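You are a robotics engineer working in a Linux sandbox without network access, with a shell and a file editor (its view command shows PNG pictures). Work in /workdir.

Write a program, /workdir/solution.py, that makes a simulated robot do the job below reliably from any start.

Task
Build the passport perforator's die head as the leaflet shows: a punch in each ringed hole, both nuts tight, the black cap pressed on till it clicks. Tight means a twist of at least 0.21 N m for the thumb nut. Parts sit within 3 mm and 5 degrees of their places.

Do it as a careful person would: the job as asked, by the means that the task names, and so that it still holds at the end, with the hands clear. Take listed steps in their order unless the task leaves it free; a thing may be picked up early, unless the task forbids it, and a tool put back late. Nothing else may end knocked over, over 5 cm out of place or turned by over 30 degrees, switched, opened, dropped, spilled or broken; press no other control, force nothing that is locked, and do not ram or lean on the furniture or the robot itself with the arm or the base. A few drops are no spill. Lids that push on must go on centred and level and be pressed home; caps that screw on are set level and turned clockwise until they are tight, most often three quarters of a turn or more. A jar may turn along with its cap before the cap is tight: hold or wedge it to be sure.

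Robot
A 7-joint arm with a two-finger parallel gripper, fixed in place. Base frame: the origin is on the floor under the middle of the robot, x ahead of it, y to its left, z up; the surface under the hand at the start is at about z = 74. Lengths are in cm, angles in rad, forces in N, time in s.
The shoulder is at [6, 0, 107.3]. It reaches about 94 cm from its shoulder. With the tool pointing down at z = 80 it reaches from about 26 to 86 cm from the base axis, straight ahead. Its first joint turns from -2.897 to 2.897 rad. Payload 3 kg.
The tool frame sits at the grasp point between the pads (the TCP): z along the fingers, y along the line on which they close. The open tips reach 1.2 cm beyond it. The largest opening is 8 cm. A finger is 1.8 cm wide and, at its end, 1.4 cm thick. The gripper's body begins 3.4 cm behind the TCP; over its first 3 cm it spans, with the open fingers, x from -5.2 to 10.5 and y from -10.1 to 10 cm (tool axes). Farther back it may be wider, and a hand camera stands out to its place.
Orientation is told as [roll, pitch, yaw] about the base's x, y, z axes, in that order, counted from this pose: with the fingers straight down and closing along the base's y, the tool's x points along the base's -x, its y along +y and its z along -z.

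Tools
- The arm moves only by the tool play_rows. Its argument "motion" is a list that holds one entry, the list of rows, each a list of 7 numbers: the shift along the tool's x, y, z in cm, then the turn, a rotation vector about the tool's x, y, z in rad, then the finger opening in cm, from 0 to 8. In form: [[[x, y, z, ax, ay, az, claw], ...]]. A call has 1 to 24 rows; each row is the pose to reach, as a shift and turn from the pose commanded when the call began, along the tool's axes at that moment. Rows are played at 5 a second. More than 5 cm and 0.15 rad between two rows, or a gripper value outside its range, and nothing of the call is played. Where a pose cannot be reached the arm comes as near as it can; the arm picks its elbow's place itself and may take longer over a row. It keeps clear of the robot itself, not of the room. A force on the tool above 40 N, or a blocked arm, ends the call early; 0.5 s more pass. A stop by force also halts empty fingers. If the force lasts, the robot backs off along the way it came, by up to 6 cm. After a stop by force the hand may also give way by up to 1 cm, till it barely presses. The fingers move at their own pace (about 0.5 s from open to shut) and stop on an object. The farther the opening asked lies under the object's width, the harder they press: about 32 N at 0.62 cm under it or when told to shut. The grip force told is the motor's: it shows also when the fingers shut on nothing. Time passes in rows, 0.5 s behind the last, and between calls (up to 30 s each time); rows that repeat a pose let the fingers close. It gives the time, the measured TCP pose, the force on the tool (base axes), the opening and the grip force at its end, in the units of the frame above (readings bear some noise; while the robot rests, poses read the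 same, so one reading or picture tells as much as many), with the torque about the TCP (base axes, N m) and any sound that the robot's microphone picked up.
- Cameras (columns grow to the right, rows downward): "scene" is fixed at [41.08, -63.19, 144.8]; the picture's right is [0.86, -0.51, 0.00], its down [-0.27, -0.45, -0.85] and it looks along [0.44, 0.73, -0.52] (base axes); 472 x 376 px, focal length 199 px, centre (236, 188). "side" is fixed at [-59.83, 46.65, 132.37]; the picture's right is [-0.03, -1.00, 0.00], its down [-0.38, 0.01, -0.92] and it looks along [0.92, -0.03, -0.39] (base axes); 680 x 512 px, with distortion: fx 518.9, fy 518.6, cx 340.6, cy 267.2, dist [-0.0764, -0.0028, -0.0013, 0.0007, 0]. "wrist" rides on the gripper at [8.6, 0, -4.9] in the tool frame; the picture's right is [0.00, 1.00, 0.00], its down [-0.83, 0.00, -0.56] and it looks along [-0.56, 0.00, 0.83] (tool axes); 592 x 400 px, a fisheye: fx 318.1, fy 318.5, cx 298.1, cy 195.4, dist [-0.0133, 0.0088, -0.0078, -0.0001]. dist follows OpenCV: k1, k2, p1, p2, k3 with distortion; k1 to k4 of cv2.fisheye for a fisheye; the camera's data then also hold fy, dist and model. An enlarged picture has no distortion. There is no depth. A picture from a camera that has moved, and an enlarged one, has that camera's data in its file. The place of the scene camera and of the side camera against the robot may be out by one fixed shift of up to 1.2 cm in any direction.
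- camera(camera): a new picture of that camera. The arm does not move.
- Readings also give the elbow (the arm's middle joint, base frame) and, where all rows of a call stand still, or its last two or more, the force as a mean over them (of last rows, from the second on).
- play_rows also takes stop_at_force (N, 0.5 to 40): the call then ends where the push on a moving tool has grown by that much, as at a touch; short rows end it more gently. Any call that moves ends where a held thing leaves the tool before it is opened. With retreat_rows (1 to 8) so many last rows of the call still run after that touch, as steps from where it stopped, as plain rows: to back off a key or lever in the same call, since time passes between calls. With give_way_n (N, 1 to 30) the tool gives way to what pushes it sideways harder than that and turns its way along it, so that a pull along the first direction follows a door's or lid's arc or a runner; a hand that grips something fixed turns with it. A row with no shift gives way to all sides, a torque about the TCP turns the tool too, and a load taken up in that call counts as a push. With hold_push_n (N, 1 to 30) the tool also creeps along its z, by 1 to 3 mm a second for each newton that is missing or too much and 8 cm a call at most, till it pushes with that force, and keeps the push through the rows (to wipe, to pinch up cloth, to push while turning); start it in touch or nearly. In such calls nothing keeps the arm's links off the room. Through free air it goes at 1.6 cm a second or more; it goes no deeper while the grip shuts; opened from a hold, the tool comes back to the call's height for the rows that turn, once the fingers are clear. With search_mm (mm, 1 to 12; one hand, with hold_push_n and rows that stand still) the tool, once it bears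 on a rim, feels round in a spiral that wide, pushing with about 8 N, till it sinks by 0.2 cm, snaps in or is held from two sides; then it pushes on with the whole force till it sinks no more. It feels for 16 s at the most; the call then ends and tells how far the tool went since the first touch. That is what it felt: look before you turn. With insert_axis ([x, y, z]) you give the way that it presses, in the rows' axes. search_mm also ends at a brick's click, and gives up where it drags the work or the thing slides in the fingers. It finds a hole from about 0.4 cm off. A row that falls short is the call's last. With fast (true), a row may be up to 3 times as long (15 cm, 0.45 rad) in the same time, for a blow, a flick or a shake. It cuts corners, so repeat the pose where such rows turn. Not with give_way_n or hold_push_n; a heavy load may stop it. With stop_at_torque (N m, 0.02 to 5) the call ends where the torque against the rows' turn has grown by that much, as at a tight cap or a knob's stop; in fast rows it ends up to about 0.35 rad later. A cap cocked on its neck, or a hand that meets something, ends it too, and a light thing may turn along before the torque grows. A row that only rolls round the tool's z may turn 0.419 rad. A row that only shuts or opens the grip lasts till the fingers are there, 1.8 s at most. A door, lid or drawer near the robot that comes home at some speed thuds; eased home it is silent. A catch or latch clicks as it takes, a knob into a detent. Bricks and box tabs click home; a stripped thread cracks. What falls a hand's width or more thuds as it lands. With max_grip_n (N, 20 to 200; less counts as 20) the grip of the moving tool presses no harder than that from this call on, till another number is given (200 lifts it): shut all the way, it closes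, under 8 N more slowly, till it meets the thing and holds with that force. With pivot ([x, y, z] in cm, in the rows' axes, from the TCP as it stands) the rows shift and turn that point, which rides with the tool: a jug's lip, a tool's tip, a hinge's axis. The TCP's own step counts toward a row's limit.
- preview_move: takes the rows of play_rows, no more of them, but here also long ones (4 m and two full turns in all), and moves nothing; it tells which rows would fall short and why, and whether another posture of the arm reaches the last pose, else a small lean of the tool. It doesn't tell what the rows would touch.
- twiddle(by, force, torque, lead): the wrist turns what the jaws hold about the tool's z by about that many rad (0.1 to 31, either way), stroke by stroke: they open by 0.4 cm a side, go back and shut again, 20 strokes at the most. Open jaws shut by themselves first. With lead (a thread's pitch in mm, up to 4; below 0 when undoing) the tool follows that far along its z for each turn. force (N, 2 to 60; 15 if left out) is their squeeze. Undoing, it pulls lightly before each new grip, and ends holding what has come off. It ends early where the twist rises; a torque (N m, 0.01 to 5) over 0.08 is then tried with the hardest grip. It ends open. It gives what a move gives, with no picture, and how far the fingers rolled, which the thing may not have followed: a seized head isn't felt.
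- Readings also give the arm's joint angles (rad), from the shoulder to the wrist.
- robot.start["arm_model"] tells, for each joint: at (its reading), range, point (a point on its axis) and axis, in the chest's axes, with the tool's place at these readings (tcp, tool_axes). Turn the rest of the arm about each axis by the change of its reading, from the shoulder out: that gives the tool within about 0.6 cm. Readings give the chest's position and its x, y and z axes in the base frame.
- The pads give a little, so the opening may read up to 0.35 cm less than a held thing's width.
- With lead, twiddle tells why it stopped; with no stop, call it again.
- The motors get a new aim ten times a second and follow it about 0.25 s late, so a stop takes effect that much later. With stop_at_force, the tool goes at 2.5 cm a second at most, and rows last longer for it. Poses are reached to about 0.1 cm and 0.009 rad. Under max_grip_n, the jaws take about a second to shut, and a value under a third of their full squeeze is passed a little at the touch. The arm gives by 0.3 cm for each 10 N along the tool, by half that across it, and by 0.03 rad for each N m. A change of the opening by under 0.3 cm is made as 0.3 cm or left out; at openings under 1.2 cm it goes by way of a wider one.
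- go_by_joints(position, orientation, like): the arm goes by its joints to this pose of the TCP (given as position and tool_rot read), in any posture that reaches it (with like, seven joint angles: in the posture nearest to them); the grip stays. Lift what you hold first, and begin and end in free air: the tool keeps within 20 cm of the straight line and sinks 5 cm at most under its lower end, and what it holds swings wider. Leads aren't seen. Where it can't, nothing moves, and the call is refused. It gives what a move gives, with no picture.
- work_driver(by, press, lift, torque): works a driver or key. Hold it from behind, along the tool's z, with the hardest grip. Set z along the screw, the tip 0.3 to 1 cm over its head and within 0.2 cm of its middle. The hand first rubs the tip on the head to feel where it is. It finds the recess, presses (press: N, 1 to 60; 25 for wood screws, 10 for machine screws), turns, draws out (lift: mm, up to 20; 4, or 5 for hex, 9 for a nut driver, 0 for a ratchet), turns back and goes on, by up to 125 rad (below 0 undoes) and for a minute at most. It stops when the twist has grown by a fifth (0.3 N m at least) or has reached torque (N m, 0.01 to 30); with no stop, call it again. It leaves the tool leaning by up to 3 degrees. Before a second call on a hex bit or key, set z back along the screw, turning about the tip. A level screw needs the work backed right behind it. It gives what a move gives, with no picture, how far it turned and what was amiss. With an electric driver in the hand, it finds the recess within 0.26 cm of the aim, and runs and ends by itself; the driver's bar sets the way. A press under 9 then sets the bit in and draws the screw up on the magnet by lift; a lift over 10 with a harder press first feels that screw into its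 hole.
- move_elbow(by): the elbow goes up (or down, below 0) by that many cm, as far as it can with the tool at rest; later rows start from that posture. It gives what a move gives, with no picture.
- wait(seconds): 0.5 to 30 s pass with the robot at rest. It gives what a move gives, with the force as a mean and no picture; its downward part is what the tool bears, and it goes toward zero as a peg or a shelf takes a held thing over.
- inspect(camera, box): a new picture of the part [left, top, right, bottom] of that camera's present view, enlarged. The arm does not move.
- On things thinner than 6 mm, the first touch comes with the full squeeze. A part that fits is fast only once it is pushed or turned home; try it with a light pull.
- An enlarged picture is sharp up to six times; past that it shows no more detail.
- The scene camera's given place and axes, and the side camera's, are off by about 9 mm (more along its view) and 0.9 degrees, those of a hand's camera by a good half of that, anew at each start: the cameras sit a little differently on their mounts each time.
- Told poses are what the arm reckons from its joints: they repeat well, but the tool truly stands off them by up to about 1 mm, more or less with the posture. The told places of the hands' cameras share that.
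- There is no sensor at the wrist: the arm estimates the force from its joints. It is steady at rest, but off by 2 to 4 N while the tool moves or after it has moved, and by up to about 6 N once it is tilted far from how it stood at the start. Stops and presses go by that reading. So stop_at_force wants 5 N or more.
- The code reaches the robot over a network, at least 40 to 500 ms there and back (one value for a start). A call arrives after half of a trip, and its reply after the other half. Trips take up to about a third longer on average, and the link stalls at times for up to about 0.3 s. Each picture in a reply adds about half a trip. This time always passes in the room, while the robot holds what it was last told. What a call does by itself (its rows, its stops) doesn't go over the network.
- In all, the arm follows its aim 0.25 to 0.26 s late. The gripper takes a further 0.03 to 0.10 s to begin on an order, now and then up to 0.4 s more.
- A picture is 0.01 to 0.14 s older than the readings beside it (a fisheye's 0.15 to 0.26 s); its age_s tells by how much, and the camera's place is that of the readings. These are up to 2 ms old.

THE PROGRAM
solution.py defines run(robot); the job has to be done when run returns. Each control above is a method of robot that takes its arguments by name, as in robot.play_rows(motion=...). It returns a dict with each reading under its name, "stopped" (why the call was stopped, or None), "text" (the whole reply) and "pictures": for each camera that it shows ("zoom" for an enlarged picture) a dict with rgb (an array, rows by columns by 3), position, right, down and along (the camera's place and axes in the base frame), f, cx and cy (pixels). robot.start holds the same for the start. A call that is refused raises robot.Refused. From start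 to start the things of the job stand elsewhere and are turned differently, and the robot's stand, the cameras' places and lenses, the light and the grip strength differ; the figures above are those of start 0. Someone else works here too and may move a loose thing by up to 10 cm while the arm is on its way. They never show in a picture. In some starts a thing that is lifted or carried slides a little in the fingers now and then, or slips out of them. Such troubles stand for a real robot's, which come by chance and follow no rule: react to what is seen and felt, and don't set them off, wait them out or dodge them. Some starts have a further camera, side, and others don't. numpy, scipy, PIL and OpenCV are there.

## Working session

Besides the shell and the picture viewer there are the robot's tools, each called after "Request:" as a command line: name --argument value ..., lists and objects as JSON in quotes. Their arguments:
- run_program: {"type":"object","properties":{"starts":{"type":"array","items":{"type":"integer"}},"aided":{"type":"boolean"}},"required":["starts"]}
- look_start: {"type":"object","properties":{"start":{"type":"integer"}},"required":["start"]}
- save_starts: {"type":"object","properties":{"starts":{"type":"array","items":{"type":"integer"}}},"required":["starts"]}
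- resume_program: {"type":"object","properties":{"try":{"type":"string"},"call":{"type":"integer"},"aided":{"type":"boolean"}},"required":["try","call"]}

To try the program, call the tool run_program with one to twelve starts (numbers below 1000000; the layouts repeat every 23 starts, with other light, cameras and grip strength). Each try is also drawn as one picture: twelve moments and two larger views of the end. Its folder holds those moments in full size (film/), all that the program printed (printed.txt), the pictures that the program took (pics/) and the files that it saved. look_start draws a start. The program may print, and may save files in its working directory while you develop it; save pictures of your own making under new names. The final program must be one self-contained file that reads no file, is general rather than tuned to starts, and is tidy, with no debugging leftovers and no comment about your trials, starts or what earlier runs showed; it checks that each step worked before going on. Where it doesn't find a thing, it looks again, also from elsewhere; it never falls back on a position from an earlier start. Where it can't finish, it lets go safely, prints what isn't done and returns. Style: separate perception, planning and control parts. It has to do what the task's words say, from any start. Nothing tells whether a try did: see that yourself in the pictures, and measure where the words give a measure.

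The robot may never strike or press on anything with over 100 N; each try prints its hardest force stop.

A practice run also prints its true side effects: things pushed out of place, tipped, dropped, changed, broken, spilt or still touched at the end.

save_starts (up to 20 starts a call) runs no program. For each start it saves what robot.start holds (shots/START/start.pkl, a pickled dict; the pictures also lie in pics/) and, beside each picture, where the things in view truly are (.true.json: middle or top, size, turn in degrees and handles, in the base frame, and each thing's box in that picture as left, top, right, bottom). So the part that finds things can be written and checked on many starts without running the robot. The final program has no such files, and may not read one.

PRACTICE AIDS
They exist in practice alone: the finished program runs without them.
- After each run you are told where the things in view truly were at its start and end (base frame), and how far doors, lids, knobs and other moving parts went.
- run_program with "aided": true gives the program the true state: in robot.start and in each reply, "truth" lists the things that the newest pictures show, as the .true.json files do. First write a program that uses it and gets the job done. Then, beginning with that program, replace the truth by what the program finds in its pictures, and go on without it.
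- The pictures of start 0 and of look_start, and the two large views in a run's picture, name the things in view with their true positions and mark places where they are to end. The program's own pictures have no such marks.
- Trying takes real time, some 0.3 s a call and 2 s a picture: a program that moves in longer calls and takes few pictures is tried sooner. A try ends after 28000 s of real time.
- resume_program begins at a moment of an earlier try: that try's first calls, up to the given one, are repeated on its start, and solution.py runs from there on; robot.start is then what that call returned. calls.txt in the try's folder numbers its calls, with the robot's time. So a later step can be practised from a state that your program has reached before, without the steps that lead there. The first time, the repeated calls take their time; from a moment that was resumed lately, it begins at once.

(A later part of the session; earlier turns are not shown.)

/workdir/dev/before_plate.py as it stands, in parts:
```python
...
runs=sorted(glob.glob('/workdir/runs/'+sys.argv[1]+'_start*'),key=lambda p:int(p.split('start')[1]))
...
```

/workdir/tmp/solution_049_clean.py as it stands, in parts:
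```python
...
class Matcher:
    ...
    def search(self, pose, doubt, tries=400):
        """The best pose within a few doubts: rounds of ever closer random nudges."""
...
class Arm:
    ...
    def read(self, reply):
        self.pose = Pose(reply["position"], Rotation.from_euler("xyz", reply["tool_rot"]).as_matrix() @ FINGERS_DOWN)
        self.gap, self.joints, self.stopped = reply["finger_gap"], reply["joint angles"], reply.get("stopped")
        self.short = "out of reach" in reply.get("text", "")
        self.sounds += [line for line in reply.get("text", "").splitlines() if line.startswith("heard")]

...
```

```bash
cd /workdir; for s in 0 2 3 20 13; do echo "== $s"; grep -A4 "DROP toppled" runs/050_start$s/trace.txt | grep "RATED\|toppled" | cut -c1-110; done; echo; cat runs/050_start*/trace.txt | grep RATED | grep "true \[\]" | awk '{print $4,$5,$6}' | python -c "
import sys,numpy as np
a=np.array([[float(x) for x in l.split()] for l in sys.stdin if 'true' not in l]); print(len(a)); print(np.sort(a,0)[:8].T); print(np.median(a,0))"
```

```text
== 0
 136  293.7   DROP toppled 1.4510226975755287
 138  293.7    RATED 0.07 -0.07 0.17 true [([38.5, 44.9, 80.4], 82)]
 208  447.9   DROP toppled 1.4508977297906838
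 210  447.9    RATED 0.33 0.45 0.41 true [([39.4, 44.7, 80.4], 84)]
 282  600.5   DROP toppled 1.4525497971703358
 284  600.5    RATED -0.02 0.20 -0.02 true [([43.9, 42.3, 80.4], 82)]
 353  757.0   DROP toppled 1.4554472117803214
 355  757.0    RATED 0.37 0.25 0.36 true [([41.9, 38.8, 80.4], 82)]
== 2
 139  287.1   DROP toppled 1.4512835635801646
 141  287.1    RATED 0.43 0.19 0.30 true []
 213  439.5   DROP toppled 1.4503349261329874
 215  439.5    RATED 0.38 0.55 0.49 true [([49.0, 36.8, 80.4], 84)]
 291  626.6   DROP toppled 1.453735616047797
 293  626.6    RATED 0.36 0.48 0.42 true [([49.0, 36.8, 80.4], 84), ([49.1, 37.3, 80.9], 104)]
 340  724.3   DROP toppled 1.448142944913931
 342  724.3    RATED 0.17 0.33 0.17 true [([55.7, 38.6, 80.4], 82)]
== 3
 216  472.6   DROP toppled 1.4499964314149312
 218  472.6    RATED 0.20 0.40 0.34 true [([35.7, 31.1, 80.4], 82)]
 303  656.8   DROP toppled 1.4495179763307484
 305  656.8    RATED 0.19 0.30 0.26 true [([40.2, 35.2, 80.4], 84)]
 377  809.2   DROP toppled 1.4455854265912125
 379  809.2    RATED 0.21 0.22 0.26 true [([39.5, 36.0, 80.4], 82)]
 643 1415.0   DROP toppled 1.4520607365619953
 645 1415.0    RATED 0.38 0.52 0.47 true [([40.2, 41.6, 80.4], 82)]
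== 20
 163  330.4   DROP toppled 1.4545286189439095
 165  330.4    RATED 0.17 0.19 0.18 true [([51.1, 40.6, 80.4], 84)]
 231  472.6   DROP toppled 1.458122093950556
 233  472.6    RATED 0.30 0.34 0.35 true [([49.9, 44.6, 80.4], 84)]
 299  611.3   DROP toppled 1.4538872434146337
 301  611.3    RATED 0.26 0.49 0.38 true [([47.2, 44.6, 80.4], 84)]
== 13
 135  303.6   DROP toppled 1.4560793707305504
 137  303.6    RATED 0.21 0.17 0.16 true [([30.4, 54.6, 80.4], 82)]
 209  465.2   DROP toppled 1.4478214445146715
 211  465.2    RATED 0.31 0.54 0.44 true [([30.7, 54.6, 80.4], 84)]
 248  544.4   DROP toppled 1.4479822233771535
 250  544.4    RATED 0.35 0.45 0.38 true [([33.4, 54.7, 80.4], 82)]
 512 1190.8   DROP toppled 1.447085319110508
 514 1190.8    RATED 0.27 -0.07 0.26 true [([34.5, 49.6, 80.4], 82)]

36
[[0.33 0.4  0.41 0.43 0.43 0.45 0.49 0.49]
 [0.19 0.72 0.73 0.75 0.76 0.78 0.79 0.79]
 [0.3  0.53 0.58 0.59 0.6  0.65 0.65 0.67]]
[0.555 0.83  0.71 ]
```

```bash
cd /workdir; grep -v " went \| chk \| stack " runs/050_start1/trace.txt | sed -n 2,90p | cut -c1-190
```

```text
  35   39.5  > fill die plate[0.  0.  1.8]
  35   39.5    > pick die plate@[ 7.47 54.05 74.8 ]T0.29 .
  37   75.7     fit die plate 0.05 d [ 0.43 -0.08 -0.54] [-0.03  0.11  0.01] err [-5.31  2.81  0.23]
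  37   75.7     MISHAP the die plate isn't in its place
  37   75.7  > recover [ 7.52 53.99 75.08]
  38   77.2   > look_round [ 7.52 53.99 75.08]
  46   95.6     swung
  47   95.6    fit punch holder 0.64 d [-0.01  0.04 -0.06] [ 0.01 -0.   -0.  ] err [ 0.04  0.13 -0.01]
  47   95.6    fit backing plate 0.75 d [-0.04  0.04 -0.07] [0. 0. 0.] err [ 0.06  0.16 -0.07]
  47   95.6    fit plate rest 0.69 d [-0.06 -0.03  0.  ] [ 0.  0. -0.] err 
  47   95.6    revised: gone | new die plate@[13.39 51.14 73.97] err [ 0.09  0.04 -0.03] | missing []
  47   95.6  > fill die plate[0.  0.  1.8]
  47   95.6    > pick die plate@[13.39 51.14 73.97] .
  49  108.8     fit die plate 0.88 d [-0.07  0.01  0.05] [-0.  0.  0.] err [0.03 0.05 0.03]
  49  108.8     > take die plate@[13.33 51.15 74.03] w5.6 [11.21 49.82 75.59]/[ 0.56 -0.15  0.  ]
  51  114.9      feel e [-0.04 -0.04  0.05] 
  52  116.5      fingers 0.0 5.6
  53  119.1      feel e [-0.   -0.05 -0.06] 
  54  120.4   > sight die plate[0.  0.  1.8]
  56  123.8    load die plate 0.77 d [-0.03 -0.   -0.03] [-0.    0.03  0.  ] err [ 0.05  0.04 -0.01]
  56  123.8    load die plate 0.77 d [-0.03 -0.01 -0.03] [0.   0.03 0.  ] err [ 0.05  0.04 -0.01]
  56  123.8    load die plate 0.77 d [-0.03 -0.   -0.03] [-0.    0.03  0.  ] err [ 0.05  0.04 -0.01]
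  56  123.8   = drop 1.50 [24.66 44.56 75.76]/[ 0.   -0.    0.03] grip [-2.26 -0.    1.96]/[0.   0.18 0.  ]
  56  123.8   > insert die plate[0.  0.  1.8] drop 1.50 [24.66 44.56 75.76]/[ 0.   -0.    0.03]
  59  128.6    lined [ 0.03 -0.02  0.26] [ 0.01 -0.01 -0.  ]
  60  130.9    feel e [0.08 0.   4.83] stopped in row 8: the force on the tool changed by
  60  130.9    > wiggle 0.18
  62  137.0    feel e [-0.    0.01  4.82] stopped in row 2: the force on the tool changed by
  62  137.0    > wiggle 0.18
  64  143.2    feel e [-0.    0.    4.82] stopped in row 3: the force on the tool changed by
  64  143.2    > wiggle 0.35
  66  149.3    feel e [-0.02 -0.02  4.81] stopped in row 3: the force on the tool changed by
  66  149.3    MISHAP the die plate doesn't go home
  66  149.3  > recover None
  67  150.5   MISHAP the die plate slipped out of the fingers
  67  150.5  > recover None
  68  151.6   fingers 1.0 1.0
  69  152.5   > look_round [22.06 44.41 86.06]
  77  168.3    > find_stack 4v [-7.94 14.41] [52.06 74.41]
  77  168.3    revised: gone | new die plate@[24.68 44.54 81.44]T0.20 err [0.04 0.04 0.03] | missing []
  77  168.3  > fill die plate[0.  0.  1.8]
  77  168.3    > pick die plate@[24.68 44.54 81.44]T0.20 .
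  79  188.2     fit die plate 0.74 d [ 0.03 -0.01  0.05] [-0.01  0.01  0.  ] err [0.07 0.03 0.08]
  79  188.2     > take die plate@[24.71 44.53 81.48]T0.21 w5.6 [25.96 44.59 82.58]/[-3.1  -0.21  0.01]
  81  194.1      feel e [-0.   -0.07 -0.  ] 
  82  195.7      fingers 0.0 5.6
  83  197.2       MISHAP the die plate slipped out of the fingers
  83  197.2  > recover None
  84  198.3   fingers 1.0 1.0
  85  199.2   > look_round [25.94 44.56 84.47]
  93  216.7    > find_stack 4v [-4.06 14.56] [55.94 74.56]
  93  216.7    fit spring 0.86 d [-0.02  0.06  0.  ] [0. 0. 0.] err [0.09 0.13 0.05]
  93  216.7    revised: gone | new die plate@[24.7  44.38 81.32]T0.18 err [ 0.06  0.09 -0.08] | missing []
  93  216.7  > fill die plate[0.  0.  1.8]
  93  216.7    > pick die plate@[24.7  44.38 81.32]T0.18 .
  95  234.1     fit die plate 0.80 d [-0.05 -0.03  0.17] [-0.    0.02  0.  ] err [0.02 0.06 0.09]
  95  234.1     > take die plate@[24.66 44.36 81.49]T0.20 w5.6 [23.95 44.35 82.99]/[ 0.04  0.2  -0.01]
  97  239.9      feel e [-0.03 -0.04  0.03] 
  98  241.5      fingers 0.0 5.6
  99  243.1       MISHAP the die plate slipped out of the fingers
  99  243.1  > recover None
 100  244.0   fingers 1.0 1.0
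 101  244.9   > look_round [23.97 44.4  84.87]
 109  260.2    > find_stack 4v [-6.03 14.4 ] [53.97 74.4 ]
 109  260.2    fit spring 0.84 d [-0.   -0.02  0.  ] [0. 0. 0.] err [0.09 0.11 0.05]
 109  260.2    revised: gone | new die plate@[24.67 44.38 81.45]T0.20 err [ 0.03  0.08 -0.06] | missing []
 109  260.2  > fill die plate[0.  0.  1.8]
 109  260.2    > pick die plate@[24.67 44.38 81.45]T0.20 .
 111  280.5     fit die plate 0.68 d [ 0.06 -0.    0.02] [-0.01  0.    0.  ] err [ 0.09  0.08 -0.04]
 111  280.5     > take die plate@[24.73 44.38 81.47]T0.20 w5.6 [24.51 44.35 82.87]/[-3.12 -0.2  -0.02]
 113  286.4      feel e [-0.02  0.05 -0.04] 
 114  287.5      fingers 0.0 5.6
 115  289.0       MISHAP the die plate slipped out of the fingers
 115  289.0  > recover None
 116  290.1   fingers 1.0 1.0
 117  291.0   > look_round [24.5  44.33 84.76]
 125  308.3    > find_stack 4v [-5.5  14.33] [54.5  74.33]
 125  308.3    fit spring 0.88 d [ 0.02 -0.    0.  ] [0. 0. 0.] err [0.11 0.11 0.05]
 125  308.3    revised: gone | new die plate@[24.65 44.29 81.46]T0.20 err [ 0.01 -0.02 -0.05] | missing []
 125  308.3  > fill die plate[0.  0.  1.8]
 125  308.3    > pick die plate@[24.65 44.29 81.46]T0.20 .
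 127  327.1     fit die plate 0.77 d [-0.04  0.01  0.05] [-0.  0. -0.] err [-0.03 -0.   -0.  ]
 127  327.1     > take die plate@[24.61 44.3  81.5 ]T0.20 w5.6 [25.37 44.29 82.71]/[0.02 0.2  0.02]
 129  332.8      feel e [0.04 0.03 0.06] 
 130  334.4      fingers 0.0 5.6
 131  335.9      feel e [ 0.   -0.41 -2.41] stopped in row 4: the force on the tool changed by
 131  335.9      > release [0. 0. 6.]
 132  337.8       fingers 6.6 6.6
 133  339.3      MISHAP the die plate is stuck
```

```bash
cd /workdir
sed -n 1,400p runs/050_start1/trace.txt | awk '$1>=54 && $1<=60' | cut -c1-170; cat > tmp/c6.py <<'E'
import glob,re
for name in ('die plate','punch holder','backing plate'):
    n=0; E=[]
    for d in sorted(glob.glob('/workdir/runs/0*_start*')):
        if int(d.split('/')[-1][:3])<25: continue
        try: L=open(d+'/trace.txt').read().splitlines()
        except FileNotFoundError: continue
        for i,l in enumerate(L):
            if '> insert '+name in l:
                n+=1; f=[]; bad=''
                for x in L[i+1:i+16]:
                    m=re.search(r'feel e \[(.*?)\]',x)
                    if m: f.append(float(m[1].split()[2]))
                    if 'MISHAP' in x: bad=x.split('MISHAP')[1][:32]; break
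                    if '> release' in x: break
                if len(f)>1 or bad: print(name,d.split('/')[-1],l.split()[0],re.search(r'drop \S+',l)[0],f,bad)
    print(name,n)
E
python tmp/c6.py | cut -c1-150
```

```text
  54  120.4   > sight die plate[0.  0.  1.8]
  55  123.8    went [22.41 33.84 86.19]/[ 0.04 -0.15  0.  ] e [-0.07  0.    0.02] q [-0.13  2.83 -0.45  1.48]
  56  123.8    load die plate 0.77 d [-0.03 -0.   -0.03] [-0.    0.03  0.  ] err [ 0.05  0.04 -0.01]
  56  123.8    load die plate 0.77 d [-0.03 -0.01 -0.03] [0.   0.03 0.  ] err [ 0.05  0.04 -0.01]
  56  123.8    load die plate 0.77 d [-0.03 -0.   -0.03] [-0.    0.03  0.  ] err [ 0.05  0.04 -0.01]
  56  123.8    fit stack 0.67 d [ 0.03  0.11 -0.04] [ 0.   -0.   -0.01] err [ 0.05  0.16 -0.04]
  56  123.8    stack die shoe [24.66 44.56 73.96] 0.032 err [ 0.05  0.16 -0.04]
  56  123.8    stack die shoe [24.66 44.56 73.96] 0.032 err [ 0.06  0.16 -0.04]
  56  123.8   = drop 1.50 [24.66 44.56 75.76]/[ 0.   -0.    0.03] grip [-2.26 -0.    1.96]/[0.   0.18 0.  ]
  56  123.8   > insert die plate[0.  0.  1.8] drop 1.50 [24.66 44.56 75.76]/[ 0.   -0.    0.03]
  59  128.6    lined [ 0.03 -0.02  0.26] [ 0.01 -0.01 -0.  ]
  60  130.9    feel e [0.08 0.   4.83] stopped in row 8: the force on the tool changed by
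  60  130.9    > wiggle 0.18
die plate 026_start12 36 drop 1.50 [0.62, 0.62, 0.6, 0.59]  the die plate doesn't go home
die plate 026_start12 52 drop 1.50 [4.0, 0.55, 0.55, 0.57]  the die plate doesn't go home
die plate 026_start12 78 drop 0.45 [5.06, 0.02] 
die plate 030_start30 47 drop 0.45 [3.62, 0.07] 
die plate 030_start34 46 drop 0.60 [4.32, 3.82, 3.63, 0.17] 
die plate 031_start4 47 drop 0.45 [5.1, -0.0] 
die plate 031_start5 49 drop 0.45 [4.5, 3.9, 0.08] 
die plate 034_start43 47 drop 0.45 [5.03, 1.38, 0.09] 
die plate 035_start34 46 drop 0.60 [4.89, 0.02] 
die plate 036_start52 47 drop 1.50 [4.05, -0.02] 
die plate 036_start55 62 drop 0.45 [4.46, 4.45, 3.99, 3.88]  the die plate doesn't go home
die plate 036_start57 46 drop 0.45 [5.08, -0.02] 
die plate 036_start58 49 drop 0.45 [4.6, 4.05, 0.01] 
die plate 036_start59 47 drop 0.60 [3.89, 0.04] 
die plate 039_start3 45 drop 0.60 []  the die plate slipped out of th
die plate 039_start5 49 drop 0.45 [5.04, 0.1] 
die plate 040_start17 49 drop 0.30 [4.54, 4.5, 3.99, 0.23] 
die plate 040_start3 48 drop 0.15 [5.31, 0.05] 
die plate 041_start61 49 drop 0.30 [5.17, -0.0] 
die plate 041_start65 48 drop 1.05 [4.07, 0.07] 
die plate 041_start69 47 drop 0.75 [4.75, -0.03] 
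die plate 043_start71 48 drop 0.15 [5.29, 4.28, 0.08] 
die plate 043_start75 50 drop 1.35 [4.12, 0.11] 
die plate 043_start76 61 drop 0.30 [5.27, 0.0] 
die plate 043_start77 49 drop 1.50 [5.72, 4.01, 0.04] 
die plate 043_start78 72 drop 0.45 [4.4, 0.19] 
die plate 043_start79 47 drop 0.30 [5.22, 0.08] 
die plate 044_start0 149 drop 0.30 [3.99, 0.0] 
die plate 045_start17 158 drop 0.30 [5.2, -0.01] 
die plate 045_start2 191 drop 0.45 [5.73, 5.68, 5.67, 3.85]  the die plate doesn't go home
die plate 045_start2 204 drop 0.45 [4.5, 4.5, 4.49, 4.49]  the die plate doesn't go home
die plate 045_start2 229 drop 0.30 [5.07, 0.07] 
die plate 046_start85 48 drop 0.90 [4.02, 3.52, 0.1] 
die plate 047_start82 66 drop 0.15 [4.79, 4.32, -0.03] 
die plate 047_start91 65 drop 0.45 [4.47, 3.91, 0.14] 
die plate 047_start92 47 drop 0.45 [4.65, 3.89, 0.06] 
die plate 047_start93 47 drop 1.50 [3.96, 0.01] 
die plate 047_start97 48 drop 0.30 [5.24, -0.0] 
die plate 048_start20 90 drop 0.45 [4.41, 3.9, 0.06] 
die plate 048_start5 50 drop 0.45 [5.06, 0.05] 
die plate 050_start1 56 drop 1.50 [4.83, 4.82, 4.82, 4.81]  the die plate doesn't go home
die plate 050_start13 48 drop 0.30 [5.19, -0.01] 
die plate 050_start20 49 drop 0.45 [4.47, 3.91, 0.12] 
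die plate 050_start3 70 drop 0.45 [6.71, 0.03] 
die plate 146
punch holder 030_start32 131 drop 0.00 [0.31, 0.28, 0.28, 0.28]  the punch holder doesn't go hom
punch holder 030_start38 97 drop 0.00 [2.32, 0.03] 
punch holder 031_start13 116 drop 0.00 [2.4, 0.06] 
punch holder 031_start38 113 drop 0.00 [1.73, 0.81, 0.12] 
punch holder 031_start4 102 drop 0.00 [1.71, 0.86, 0.61, 0.08] 
punch holder 031_start6 102 drop 0.00 [2.55, 2.52, 2.5, 0.15] 
punch holder 032_start41 98 drop 0.00 [2.4, 0.08] 
punch holder 032_start43 98 drop 0.00 [2.38, 0.09] 
punch holder 032_start48 94 drop 0.00 [3.81, 2.0, 0.74, 0.51]  the punch holder doesn't go hom
punch holder 032_start48 107 drop 0.00 [2.34, -0.04] 
punch holder 033_start36 109 drop 0.00 [0.58, 0.11] 
punch holder 033_start43 100 drop 0.00 [0.55, 0.52, 0.51, 0.5]  the punch holder doesn't go hom
punch holder 033_start43 115 drop 0.00 [2.35, 0.01] 
punch holder 034_start36 103 drop 0.00 [2.39, 0.02] 
punch holder 035_start43 99 drop 0.00 [2.56, 0.2] 
punch holder 036_start51 118 drop 0.45 [1.93, 0.02] 
punch holder 036_start53 100 drop 0.00 [1.86, 0.92, 0.18] 
punch holder 036_start58 120 drop 0.00 [1.91, 0.75, 0.24] 
punch holder 036_start59 107 drop 0.00 [2.57, 0.21] 
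punch holder 039_start12 99 drop 0.00 [1.9, 1.9, 0.98, 0.2] 
punch holder 039_start18 98 drop 0.00 [1.86, 0.98, 0.19] 
punch holder 039_start5 101 drop 0.30 [2.15, -0.0] 
punch holder 039_start6 106 drop 0.00 [2.51, 0.16] 
punch holder 040_start102 147 drop 0.00 [2.29, 1.93, 0.94, 0.17] 
punch holder 040_start17 111 drop 0.00 [4.23, 2.51, 2.48, 0.26] 
punch holder 041_start68 117 drop 0.00 [2.44, 0.13] 
punch holder 042_start16 126 drop 0.00 [1.91, 1.07, 0.21] 
punch holder 043_start71 105 drop 0.00 [2.54, 0.2] 
punch holder 043_start73 105 drop 0.00 [2.54, 0.17] 
punch holder 043_start75 110 drop 0.00 [1.86, 0.92, 0.16] 
punch holder 043_start78 131 drop 0.00 [2.35, 0.21] 
punch holder 044_start8 342 drop 0.00 [0.63, 0.61, 0.61, 0.6]  the punch holder doesn't go hom
punch holder 045_start8 265 drop 0.00 [1.0, 0.24] 
punch holder 046_start88 103 drop 0.00 [1.81, 0.95, 0.41] 
punch holder 047_start90 106 drop 0.00 [1.87, 1.83, 0.99, 0.18] 
punch holder 047_start92 106 drop 0.00 [2.01, 1.99, 1.99, 1.1]  the punch holder doesn't go hom
punch holder 047_start93 104 drop 0.00 [1.95, 0.99, 0.22] 
punch holder 047_start96 103 drop 0.00 [1.92, 0.99, 0.2] 
punch holder 050_start0 107 drop 0.00 [2.54, 0.18] 
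punch holder 050_start2 102 drop 0.00 [1.87, 0.91, 0.15] 
punch holder 050_start20 107 drop 0.00 [1.89, 0.88, 0.18] 
punch holder 139
backing plate 031_start4 446 drop 0.00 [0.28, 0.02] 
backing plate 032_start49 256 drop 0.00 [0.3, -0.06] 
backing plate 033_start36 294 drop 0.00 [0.31, -0.03] 
backing plate 034_start13 539 drop 0.00 [0.28, 0.03] 
backing plate 034_start36 270 drop 0.00 [0.31, -0.02] 
backing plate 034_start36 418 drop 0.00 [0.33, 0.02] 
backing plate 034_start36 476 drop 0.00 [0.32, 0.03] 
backing plate 034_start43 568 drop 0.00 [0.28, -0.01] 
backing plate 034_start9 321 drop 0.00 [1.28, 1.3, 1.28, 0.1] 
backing plate 035_start13 311 drop 0.00 [0.46, 0.11] 
backing plate 039_start8 282 drop 0.00 [0.49, 0.17] 
backing plate 040_start1 396 drop 0.00 [0.49, 0.14] 
backing plate 040_start102 346 drop 0.00 [0.48, 0.15] 
backing plate 040_start103 358 drop 0.00 [0.49, 0.16] 
backing plate 041_start66 265 drop 0.00 [0.46, 0.1] 
backing plate 043_start71 287 drop 0.00 [0.48, 0.13] 
backing plate 045_start8 461 drop 0.00 [0.44, 0.14] 
backing plate 046_start86 283 drop 0.00 [0.52, 0.52, 0.52, 0.51]  the backing plate doesn't go ho
backing plate 154
```

```bash
cd /workdir; grep -v " went \| chk \| stack \| load \|lined\|> fill" runs/050_start20/trace.txt | awk '$1>=299' | cut -c1-200 | head -70
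```

```text
 299  611.3   DROP toppled 1.4538872434146337
 299  611.3   > confirm punch[ 2.1  0.  -1.8] punch@[48.86 43.3  80.67]T1.45
 301  611.3    RATED 0.26 0.49 0.38 true [([47.2, 44.6, 80.4], 84)]
 301  611.3    fit punch 0.38 d [ 0.   -0.01  0.  ] [-0.  0.  0.] err [-0.92  0.74 -1.33]
 301  611.3    > pick punch@[50.35 57.18 74.3 ]T1.45 .
 301  611.3    > pick punch@[35.69 20.36 74.  ] .
 303  616.5     fit punch 0.68 d [-0.07  0.04  0.  ] [0. 0. 0.] err [0.02 0.01 0.  ]
 303  616.5     > take punch@[35.62 20.41 74.  ] w1.3 [35.62 20.41 77.7 ]/[-0.79  0.    0.  ]
 305  622.5      feel e [0.   0.01 0.01] 
 306  623.6      fingers 0.0 1.22
 307  626.1      feel e [ 0.01  0.07 -0.05] 
 308  627.4   > sight punch[ 4.2 -1.8 -1.8]
 311  631.2   = drop 0.75 [45.7  48.05 77.21]/[ 0.   -0.    0.06] grip [-0.04  0.01  3.72]/[-0.79  0.   -0.  ]
 311  631.2   > insert punch[ 4.2 -1.8 -1.8] drop 0.75 [45.7  48.05 77.21]/[ 0.   -0.    0.06]
 315  639.2    feel e [0.03 0.06 0.05] 
 315  639.2    > release [0. 0. 4.]
 316  640.3     fingers 2.3 2.32
 317  641.6   > confirm punch[ 4.2 -1.8 -1.8] punch@[45.71 48.14 78.01]
 319  641.6    RATED 0.59 0.81 0.72 true []
 319  641.6    fit punch 0.72 d [ 0.   -0.01 -0.05] [ 0. -0.  0.] err [0.06 0.02 0.03]
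 319  641.6    > pick punch@[50.35 57.18 74.3 ]T1.45 .
 319  641.6    > pick punch@[50.35 57.18 74.3 ]T1.45 .
 319  641.6    MISHAP the punch can't be grasped
 319  641.6  > recover [50.89 55.37 74.53]
 320  649.2   > look_round [50.89 55.37 74.53]
 328  666.4     swung
 329  666.4    fit plate rest 0.75 d [0.05 0.04 0.  ] [ 0.  0. -0.] err 
 329  666.4    fit punch 0.26 d [-0.06 -0.07  0.  ] [0. 0. 0.] err [ 0.04 -0.09  0.03]
 329  666.4    revised: gone | new | missing []
 329  666.4    > pick punch@[50.29 57.11 74.3 ]T1.45 .
 329  666.4    > pick punch@[50.29 57.11 74.3 ]T1.45 .
 329  666.4    MISHAP the punch can't be grasped
 329  666.4  > recover [50.84 55.31 74.53]
 330  674.5   > look_round [50.84 55.31 74.53]
 336  686.6     swung
 339  690.8    fit plate rest 0.76 d [-0.01  0.02  0.  ] [ 0.  0. -0.] err 
 339  690.8    fit punch 0.28 d [0.   0.02 0.  ] [ 0.  0. -0.] err [ 0.05 -0.07  0.03]
 339  690.8    revised: gone | new | missing []
 339  690.8    > pick punch@[50.29 57.13 74.3 ]T1.45 .
 339  690.8    > pick punch@[50.29 57.13 74.3 ]T1.45 .
 339  690.8    MISHAP the punch can't be grasped
 339  690.8  > recover [50.85 55.33 74.53]
 340  699.1   > look_round [50.85 55.33 74.53]
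 348  715.2     swung
 349  715.2    fit plate rest 0.75 d [ 0.02 -0.01  0.  ] [0. 0. 0.] err 
 349  715.2    fit punch 0.28 d [-0.02 -0.01  0.  ] [0.   0.   0.01] err [ 0.04 -0.07  0.03]
 349  715.2    revised: gone | new | missing []
 349  715.2    > pick punch@[50.27 57.12 74.3 ]T1.45 .
 349  715.2    > pick punch@[50.27 57.12 74.3 ]T1.45 .
 349  715.2    MISHAP the punch can't be grasped
 349  715.2  > recover [50.84 55.33 74.53]
 350  723.5   > look_round [50.84 55.33 74.53]
 356  735.6     swung
 359  739.8    fit plate rest 0.75 d [-0.02  0.    0.  ] [ 0.  0. -0.] err 
 359  739.8    fit punch 0.29 d [-0.01  0.03  0.  ] [ 0.  0. -0.] err [ 0.03 -0.05  0.03]
 359  739.8    revised: gone | new | missing []
 359  739.8    > pick punch@[50.26 57.15 74.3 ]T1.45 .
 359  739.8    > pick punch@[50.26 57.15 74.3 ]T1.45 .
 359  739.8    MISHAP the punch can't be grasped
 359  739.8  > recover [50.83 55.35 74.53]
 360  748.3   > look_round [50.83 55.35 74.53]
 368  764.3     swung
 369  764.3    fit plate rest 0.77 d [ 0.01 -0.01  0.  ] [ 0.  0. -0.] err 
 369  764.3    fit punch 0.28 d [ 0.03 -0.03  0.  ] [-0.    0.   -0.01] err [ 0.04 -0.09  0.03]
 369  764.3    revised: gone | new | missing []
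 369  764.3    > pick punch@[50.3  57.12 74.3 ]T1.45 .
 369  764.3    > pick punch@[50.3  57.12 74.3 ]T1.45 .
 369  764.3    MISHAP the punch can't be grasped
 369  764.3  > recover [50.84 55.31 74.53]
 370  772.4   > look_round [50.84 55.31 74.53]
```

```bash
cd /workdir; for s in 3 13 2; do echo == $s; grep "DROP\|MISHAP\|make_room\|revised\|set_aside" runs/050_start$s/trace.txt | awk '$1>=130' | cut -c1-150 | head -42; done
```

```text
== 3
 216  472.6   DROP toppled 1.4499964314149312
 228  495.9    > set_aside
 233  507.8    MISHAP a part has left its seat
 242  525.5    revised: gone | new punch@[35.17 29.27 80.16]T1.45 err [-0.02 -0.01 -0.01] | missing []
 303  656.8   DROP toppled 1.4495179763307484
 305  656.8    MISHAP the punch isn't in its seat
 314  675.4    revised: gone punch@[41.28 34.89 77.1 ] | new punch@[38.36 35.82 80.14]T1.45 err [-0.05  0.03 -0.04] | missing []
 377  809.2   DROP toppled 1.4455854265912125
 379  809.2    MISHAP the punch isn't in its seat
 388  827.4    revised: gone punch@[40.63 37.69 77.09] | new punch@[38.18 34.47 80.81]T1.66 err [-0.11 -0.08  0.25] | missing []
 417  925.0    MISHAP the punch isn't in its seat
 426  942.3    revised: gone punch@[40.6  37.66 77.13] | new punch@[40.34 37.6  78.59]T0.13 err [ 0.76 -0.48 -0.62] | missing []
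 459 1024.2    MISHAP the punch doesn't go home
 481 1056.8    > set_aside
 486 1068.5    MISHAP a part has left its seat
 495 1085.8    revised: gone | new punch@[39.84 37.52 78.78]T0.12 err [ 0.54 -0.37 -0.53] | missing []
 498 1097.8     MISHAP the punch isn't in its place
 507 1114.5    revised: gone | new punch@[39.93 37.65 78.84]T0.07 err [ 0.56 -0.32 -0.47] | missing []
 510 1127.9     MISHAP the punch isn't in its place
 519 1145.3    revised: gone | new punch@[39.96 37.68 78.79]T0.07 err [ 0.59 -0.31 -0.52] | missing []
 522 1158.2     MISHAP the punch isn't in its place
 531 1175.3    revised: gone | new punch@[39.83 37.75 78.83]T0.11 err [ 0.53 -0.28 -0.48] | missing []
 552 1229.2    MISHAP the punch doesn't go home
 568 1260.2    MISHAP the punch doesn't go home
 569 1261.5   > set_aside .
 595 1314.1     MISHAP the punch isn't in its place
 604 1333.4    revised: gone | new punch@[37.43 40.71 74.3 ]T1.45 err [-0.03 -0.01  0.03] | missing []
 643 1415.0   DROP toppled 1.4520607365619953
 645 1415.0    MISHAP the punch isn't in its seat
 656 1437.8    revised: gone punch@[39.71 40.2  77.09] | new punch@[40.77 43.39 80.1 ]T1.45 err [ 0.04 -0.02 -0.07] | missing []
== 13
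 135  303.6   DROP toppled 1.4560793707305504
 137  303.6    MISHAP the punch isn't in its seat
 147  326.1    revised: gone | new | missing []
 165  360.8    MISHAP a part has left its seat
 174  380.1    revised: gone | new punch@[31.72 55.97 80.19]T1.45 err [0.02 0.02 0.01] | missing []
 209  465.2   DROP toppled 1.4478214445146715
 248  544.4   DROP toppled 1.4479822233771535
 250  544.4    MISHAP a part has left its seat
 259  566.6    revised: gone | new punch@[32.07 56.14 80.18]T1.45 err [0.06 0.16 0.01] punch@[29.31 55.85 80.18]T1.45 err [-0.03  0.06  0.01] | missin
 278  618.8     MISHAP the punch slipped out of the fingers
 288  639.3    revised: gone | new | missing ['punch']
 301  665.3     revised: gone | new | missing ['punch']
 310  693.7    revised: gone | new | missing ['punch']
 323  720.4     revised: gone | new | missing ['punch']
 361  782.7    revised: gone punch@[29.24 55.74 80.18]T1.45 | new punch@[31.68 53.88 77.12] err [ 0.88 -0.72 -1.38] | missing ['punch']
 376  837.9     revised: gone | new punch@[29.38 53.09 81.22]T1.72 err [ 0.1  -0.08 -0.16] | missing []
 383  910.9      MISHAP the fingers didn't shut on the punch
 393  933.1    revised: gone | new | missing ['punch']
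 402  957.4    revised: gone | new | missing ['punch']
 415  983.2     revised: gone | new | missing ['punch']
 453 1048.6    revised: gone | new punch@[ 0.46 52.53 74.3 ]T1.45 err [0.02 0.13 0.03] | missing []
 512 1190.8   DROP toppled 1.447085319110508
 514 1190.8    MISHAP the punch isn't in its seat
 525 1216.4    revised: gone punch@[35.52 48.4  77.09] | new punch@[32.92 50.59 80.15]T1.45 err [-0.01 -0.06 -0.02] | missing []
 567 1311.2    MISHAP a part has left its seat
 577 1333.0    revised: gone | new punch@[29.8  55.36 80.11]T1.45 err [-0.05  0.04 -0.06] | missing []
 585 1376.7   > set_aside .
== 2
 139  287.1   DROP toppled 1.4512835635801646
 141  287.1    MISHAP a part has left its seat
 150  304.9    revised: gone | new punch@[42.61 34.91 80.18]T1.45 err [0.02 0.   0.01] | missing []
 213  439.5   DROP toppled 1.4503349261329874
 251  522.7   > set_aside .
 291  626.6   DROP toppled 1.453735616047797
 295  634.1     MISHAP the punch isn't in its place
 305  654.2    revised: gone | new punch@[56.47 19.52 74.3 ]T1.45 err [0.04 0.04 0.03] | missing []
 340  724.3   DROP toppled 1.448142944913931
 342  724.3    MISHAP the punch isn't in its seat
 351  741.2    revised: gone punch@[54.27 38.07 77.11] | new punch@[57.38 39.58 80.14]T1.45 err [ 0.05  0.04 -0.04] | missing []
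 371  785.0    MISHAP a part has left its seat
 380  803.0    revised: gone | new punch@[49.5  34.8  81.38]T1.82 err [0.06 0.03 0.01] | missing []
 388  877.0   > set_aside .
 396  893.8     MISHAP the punch isn't in its place
 405  912.0    revised: gone | new punch@[42.73 40.77 74.3 ]T1.45 err [-0.01  0.04  0.03] | missing []
 435  978.6    MISHAP a part has left its seat
 444  997.9    revised: gone | new punch@[50.44 38.15 80.13]T1.45 err [ 0.04 -0.01 -0.04] | missing []
```

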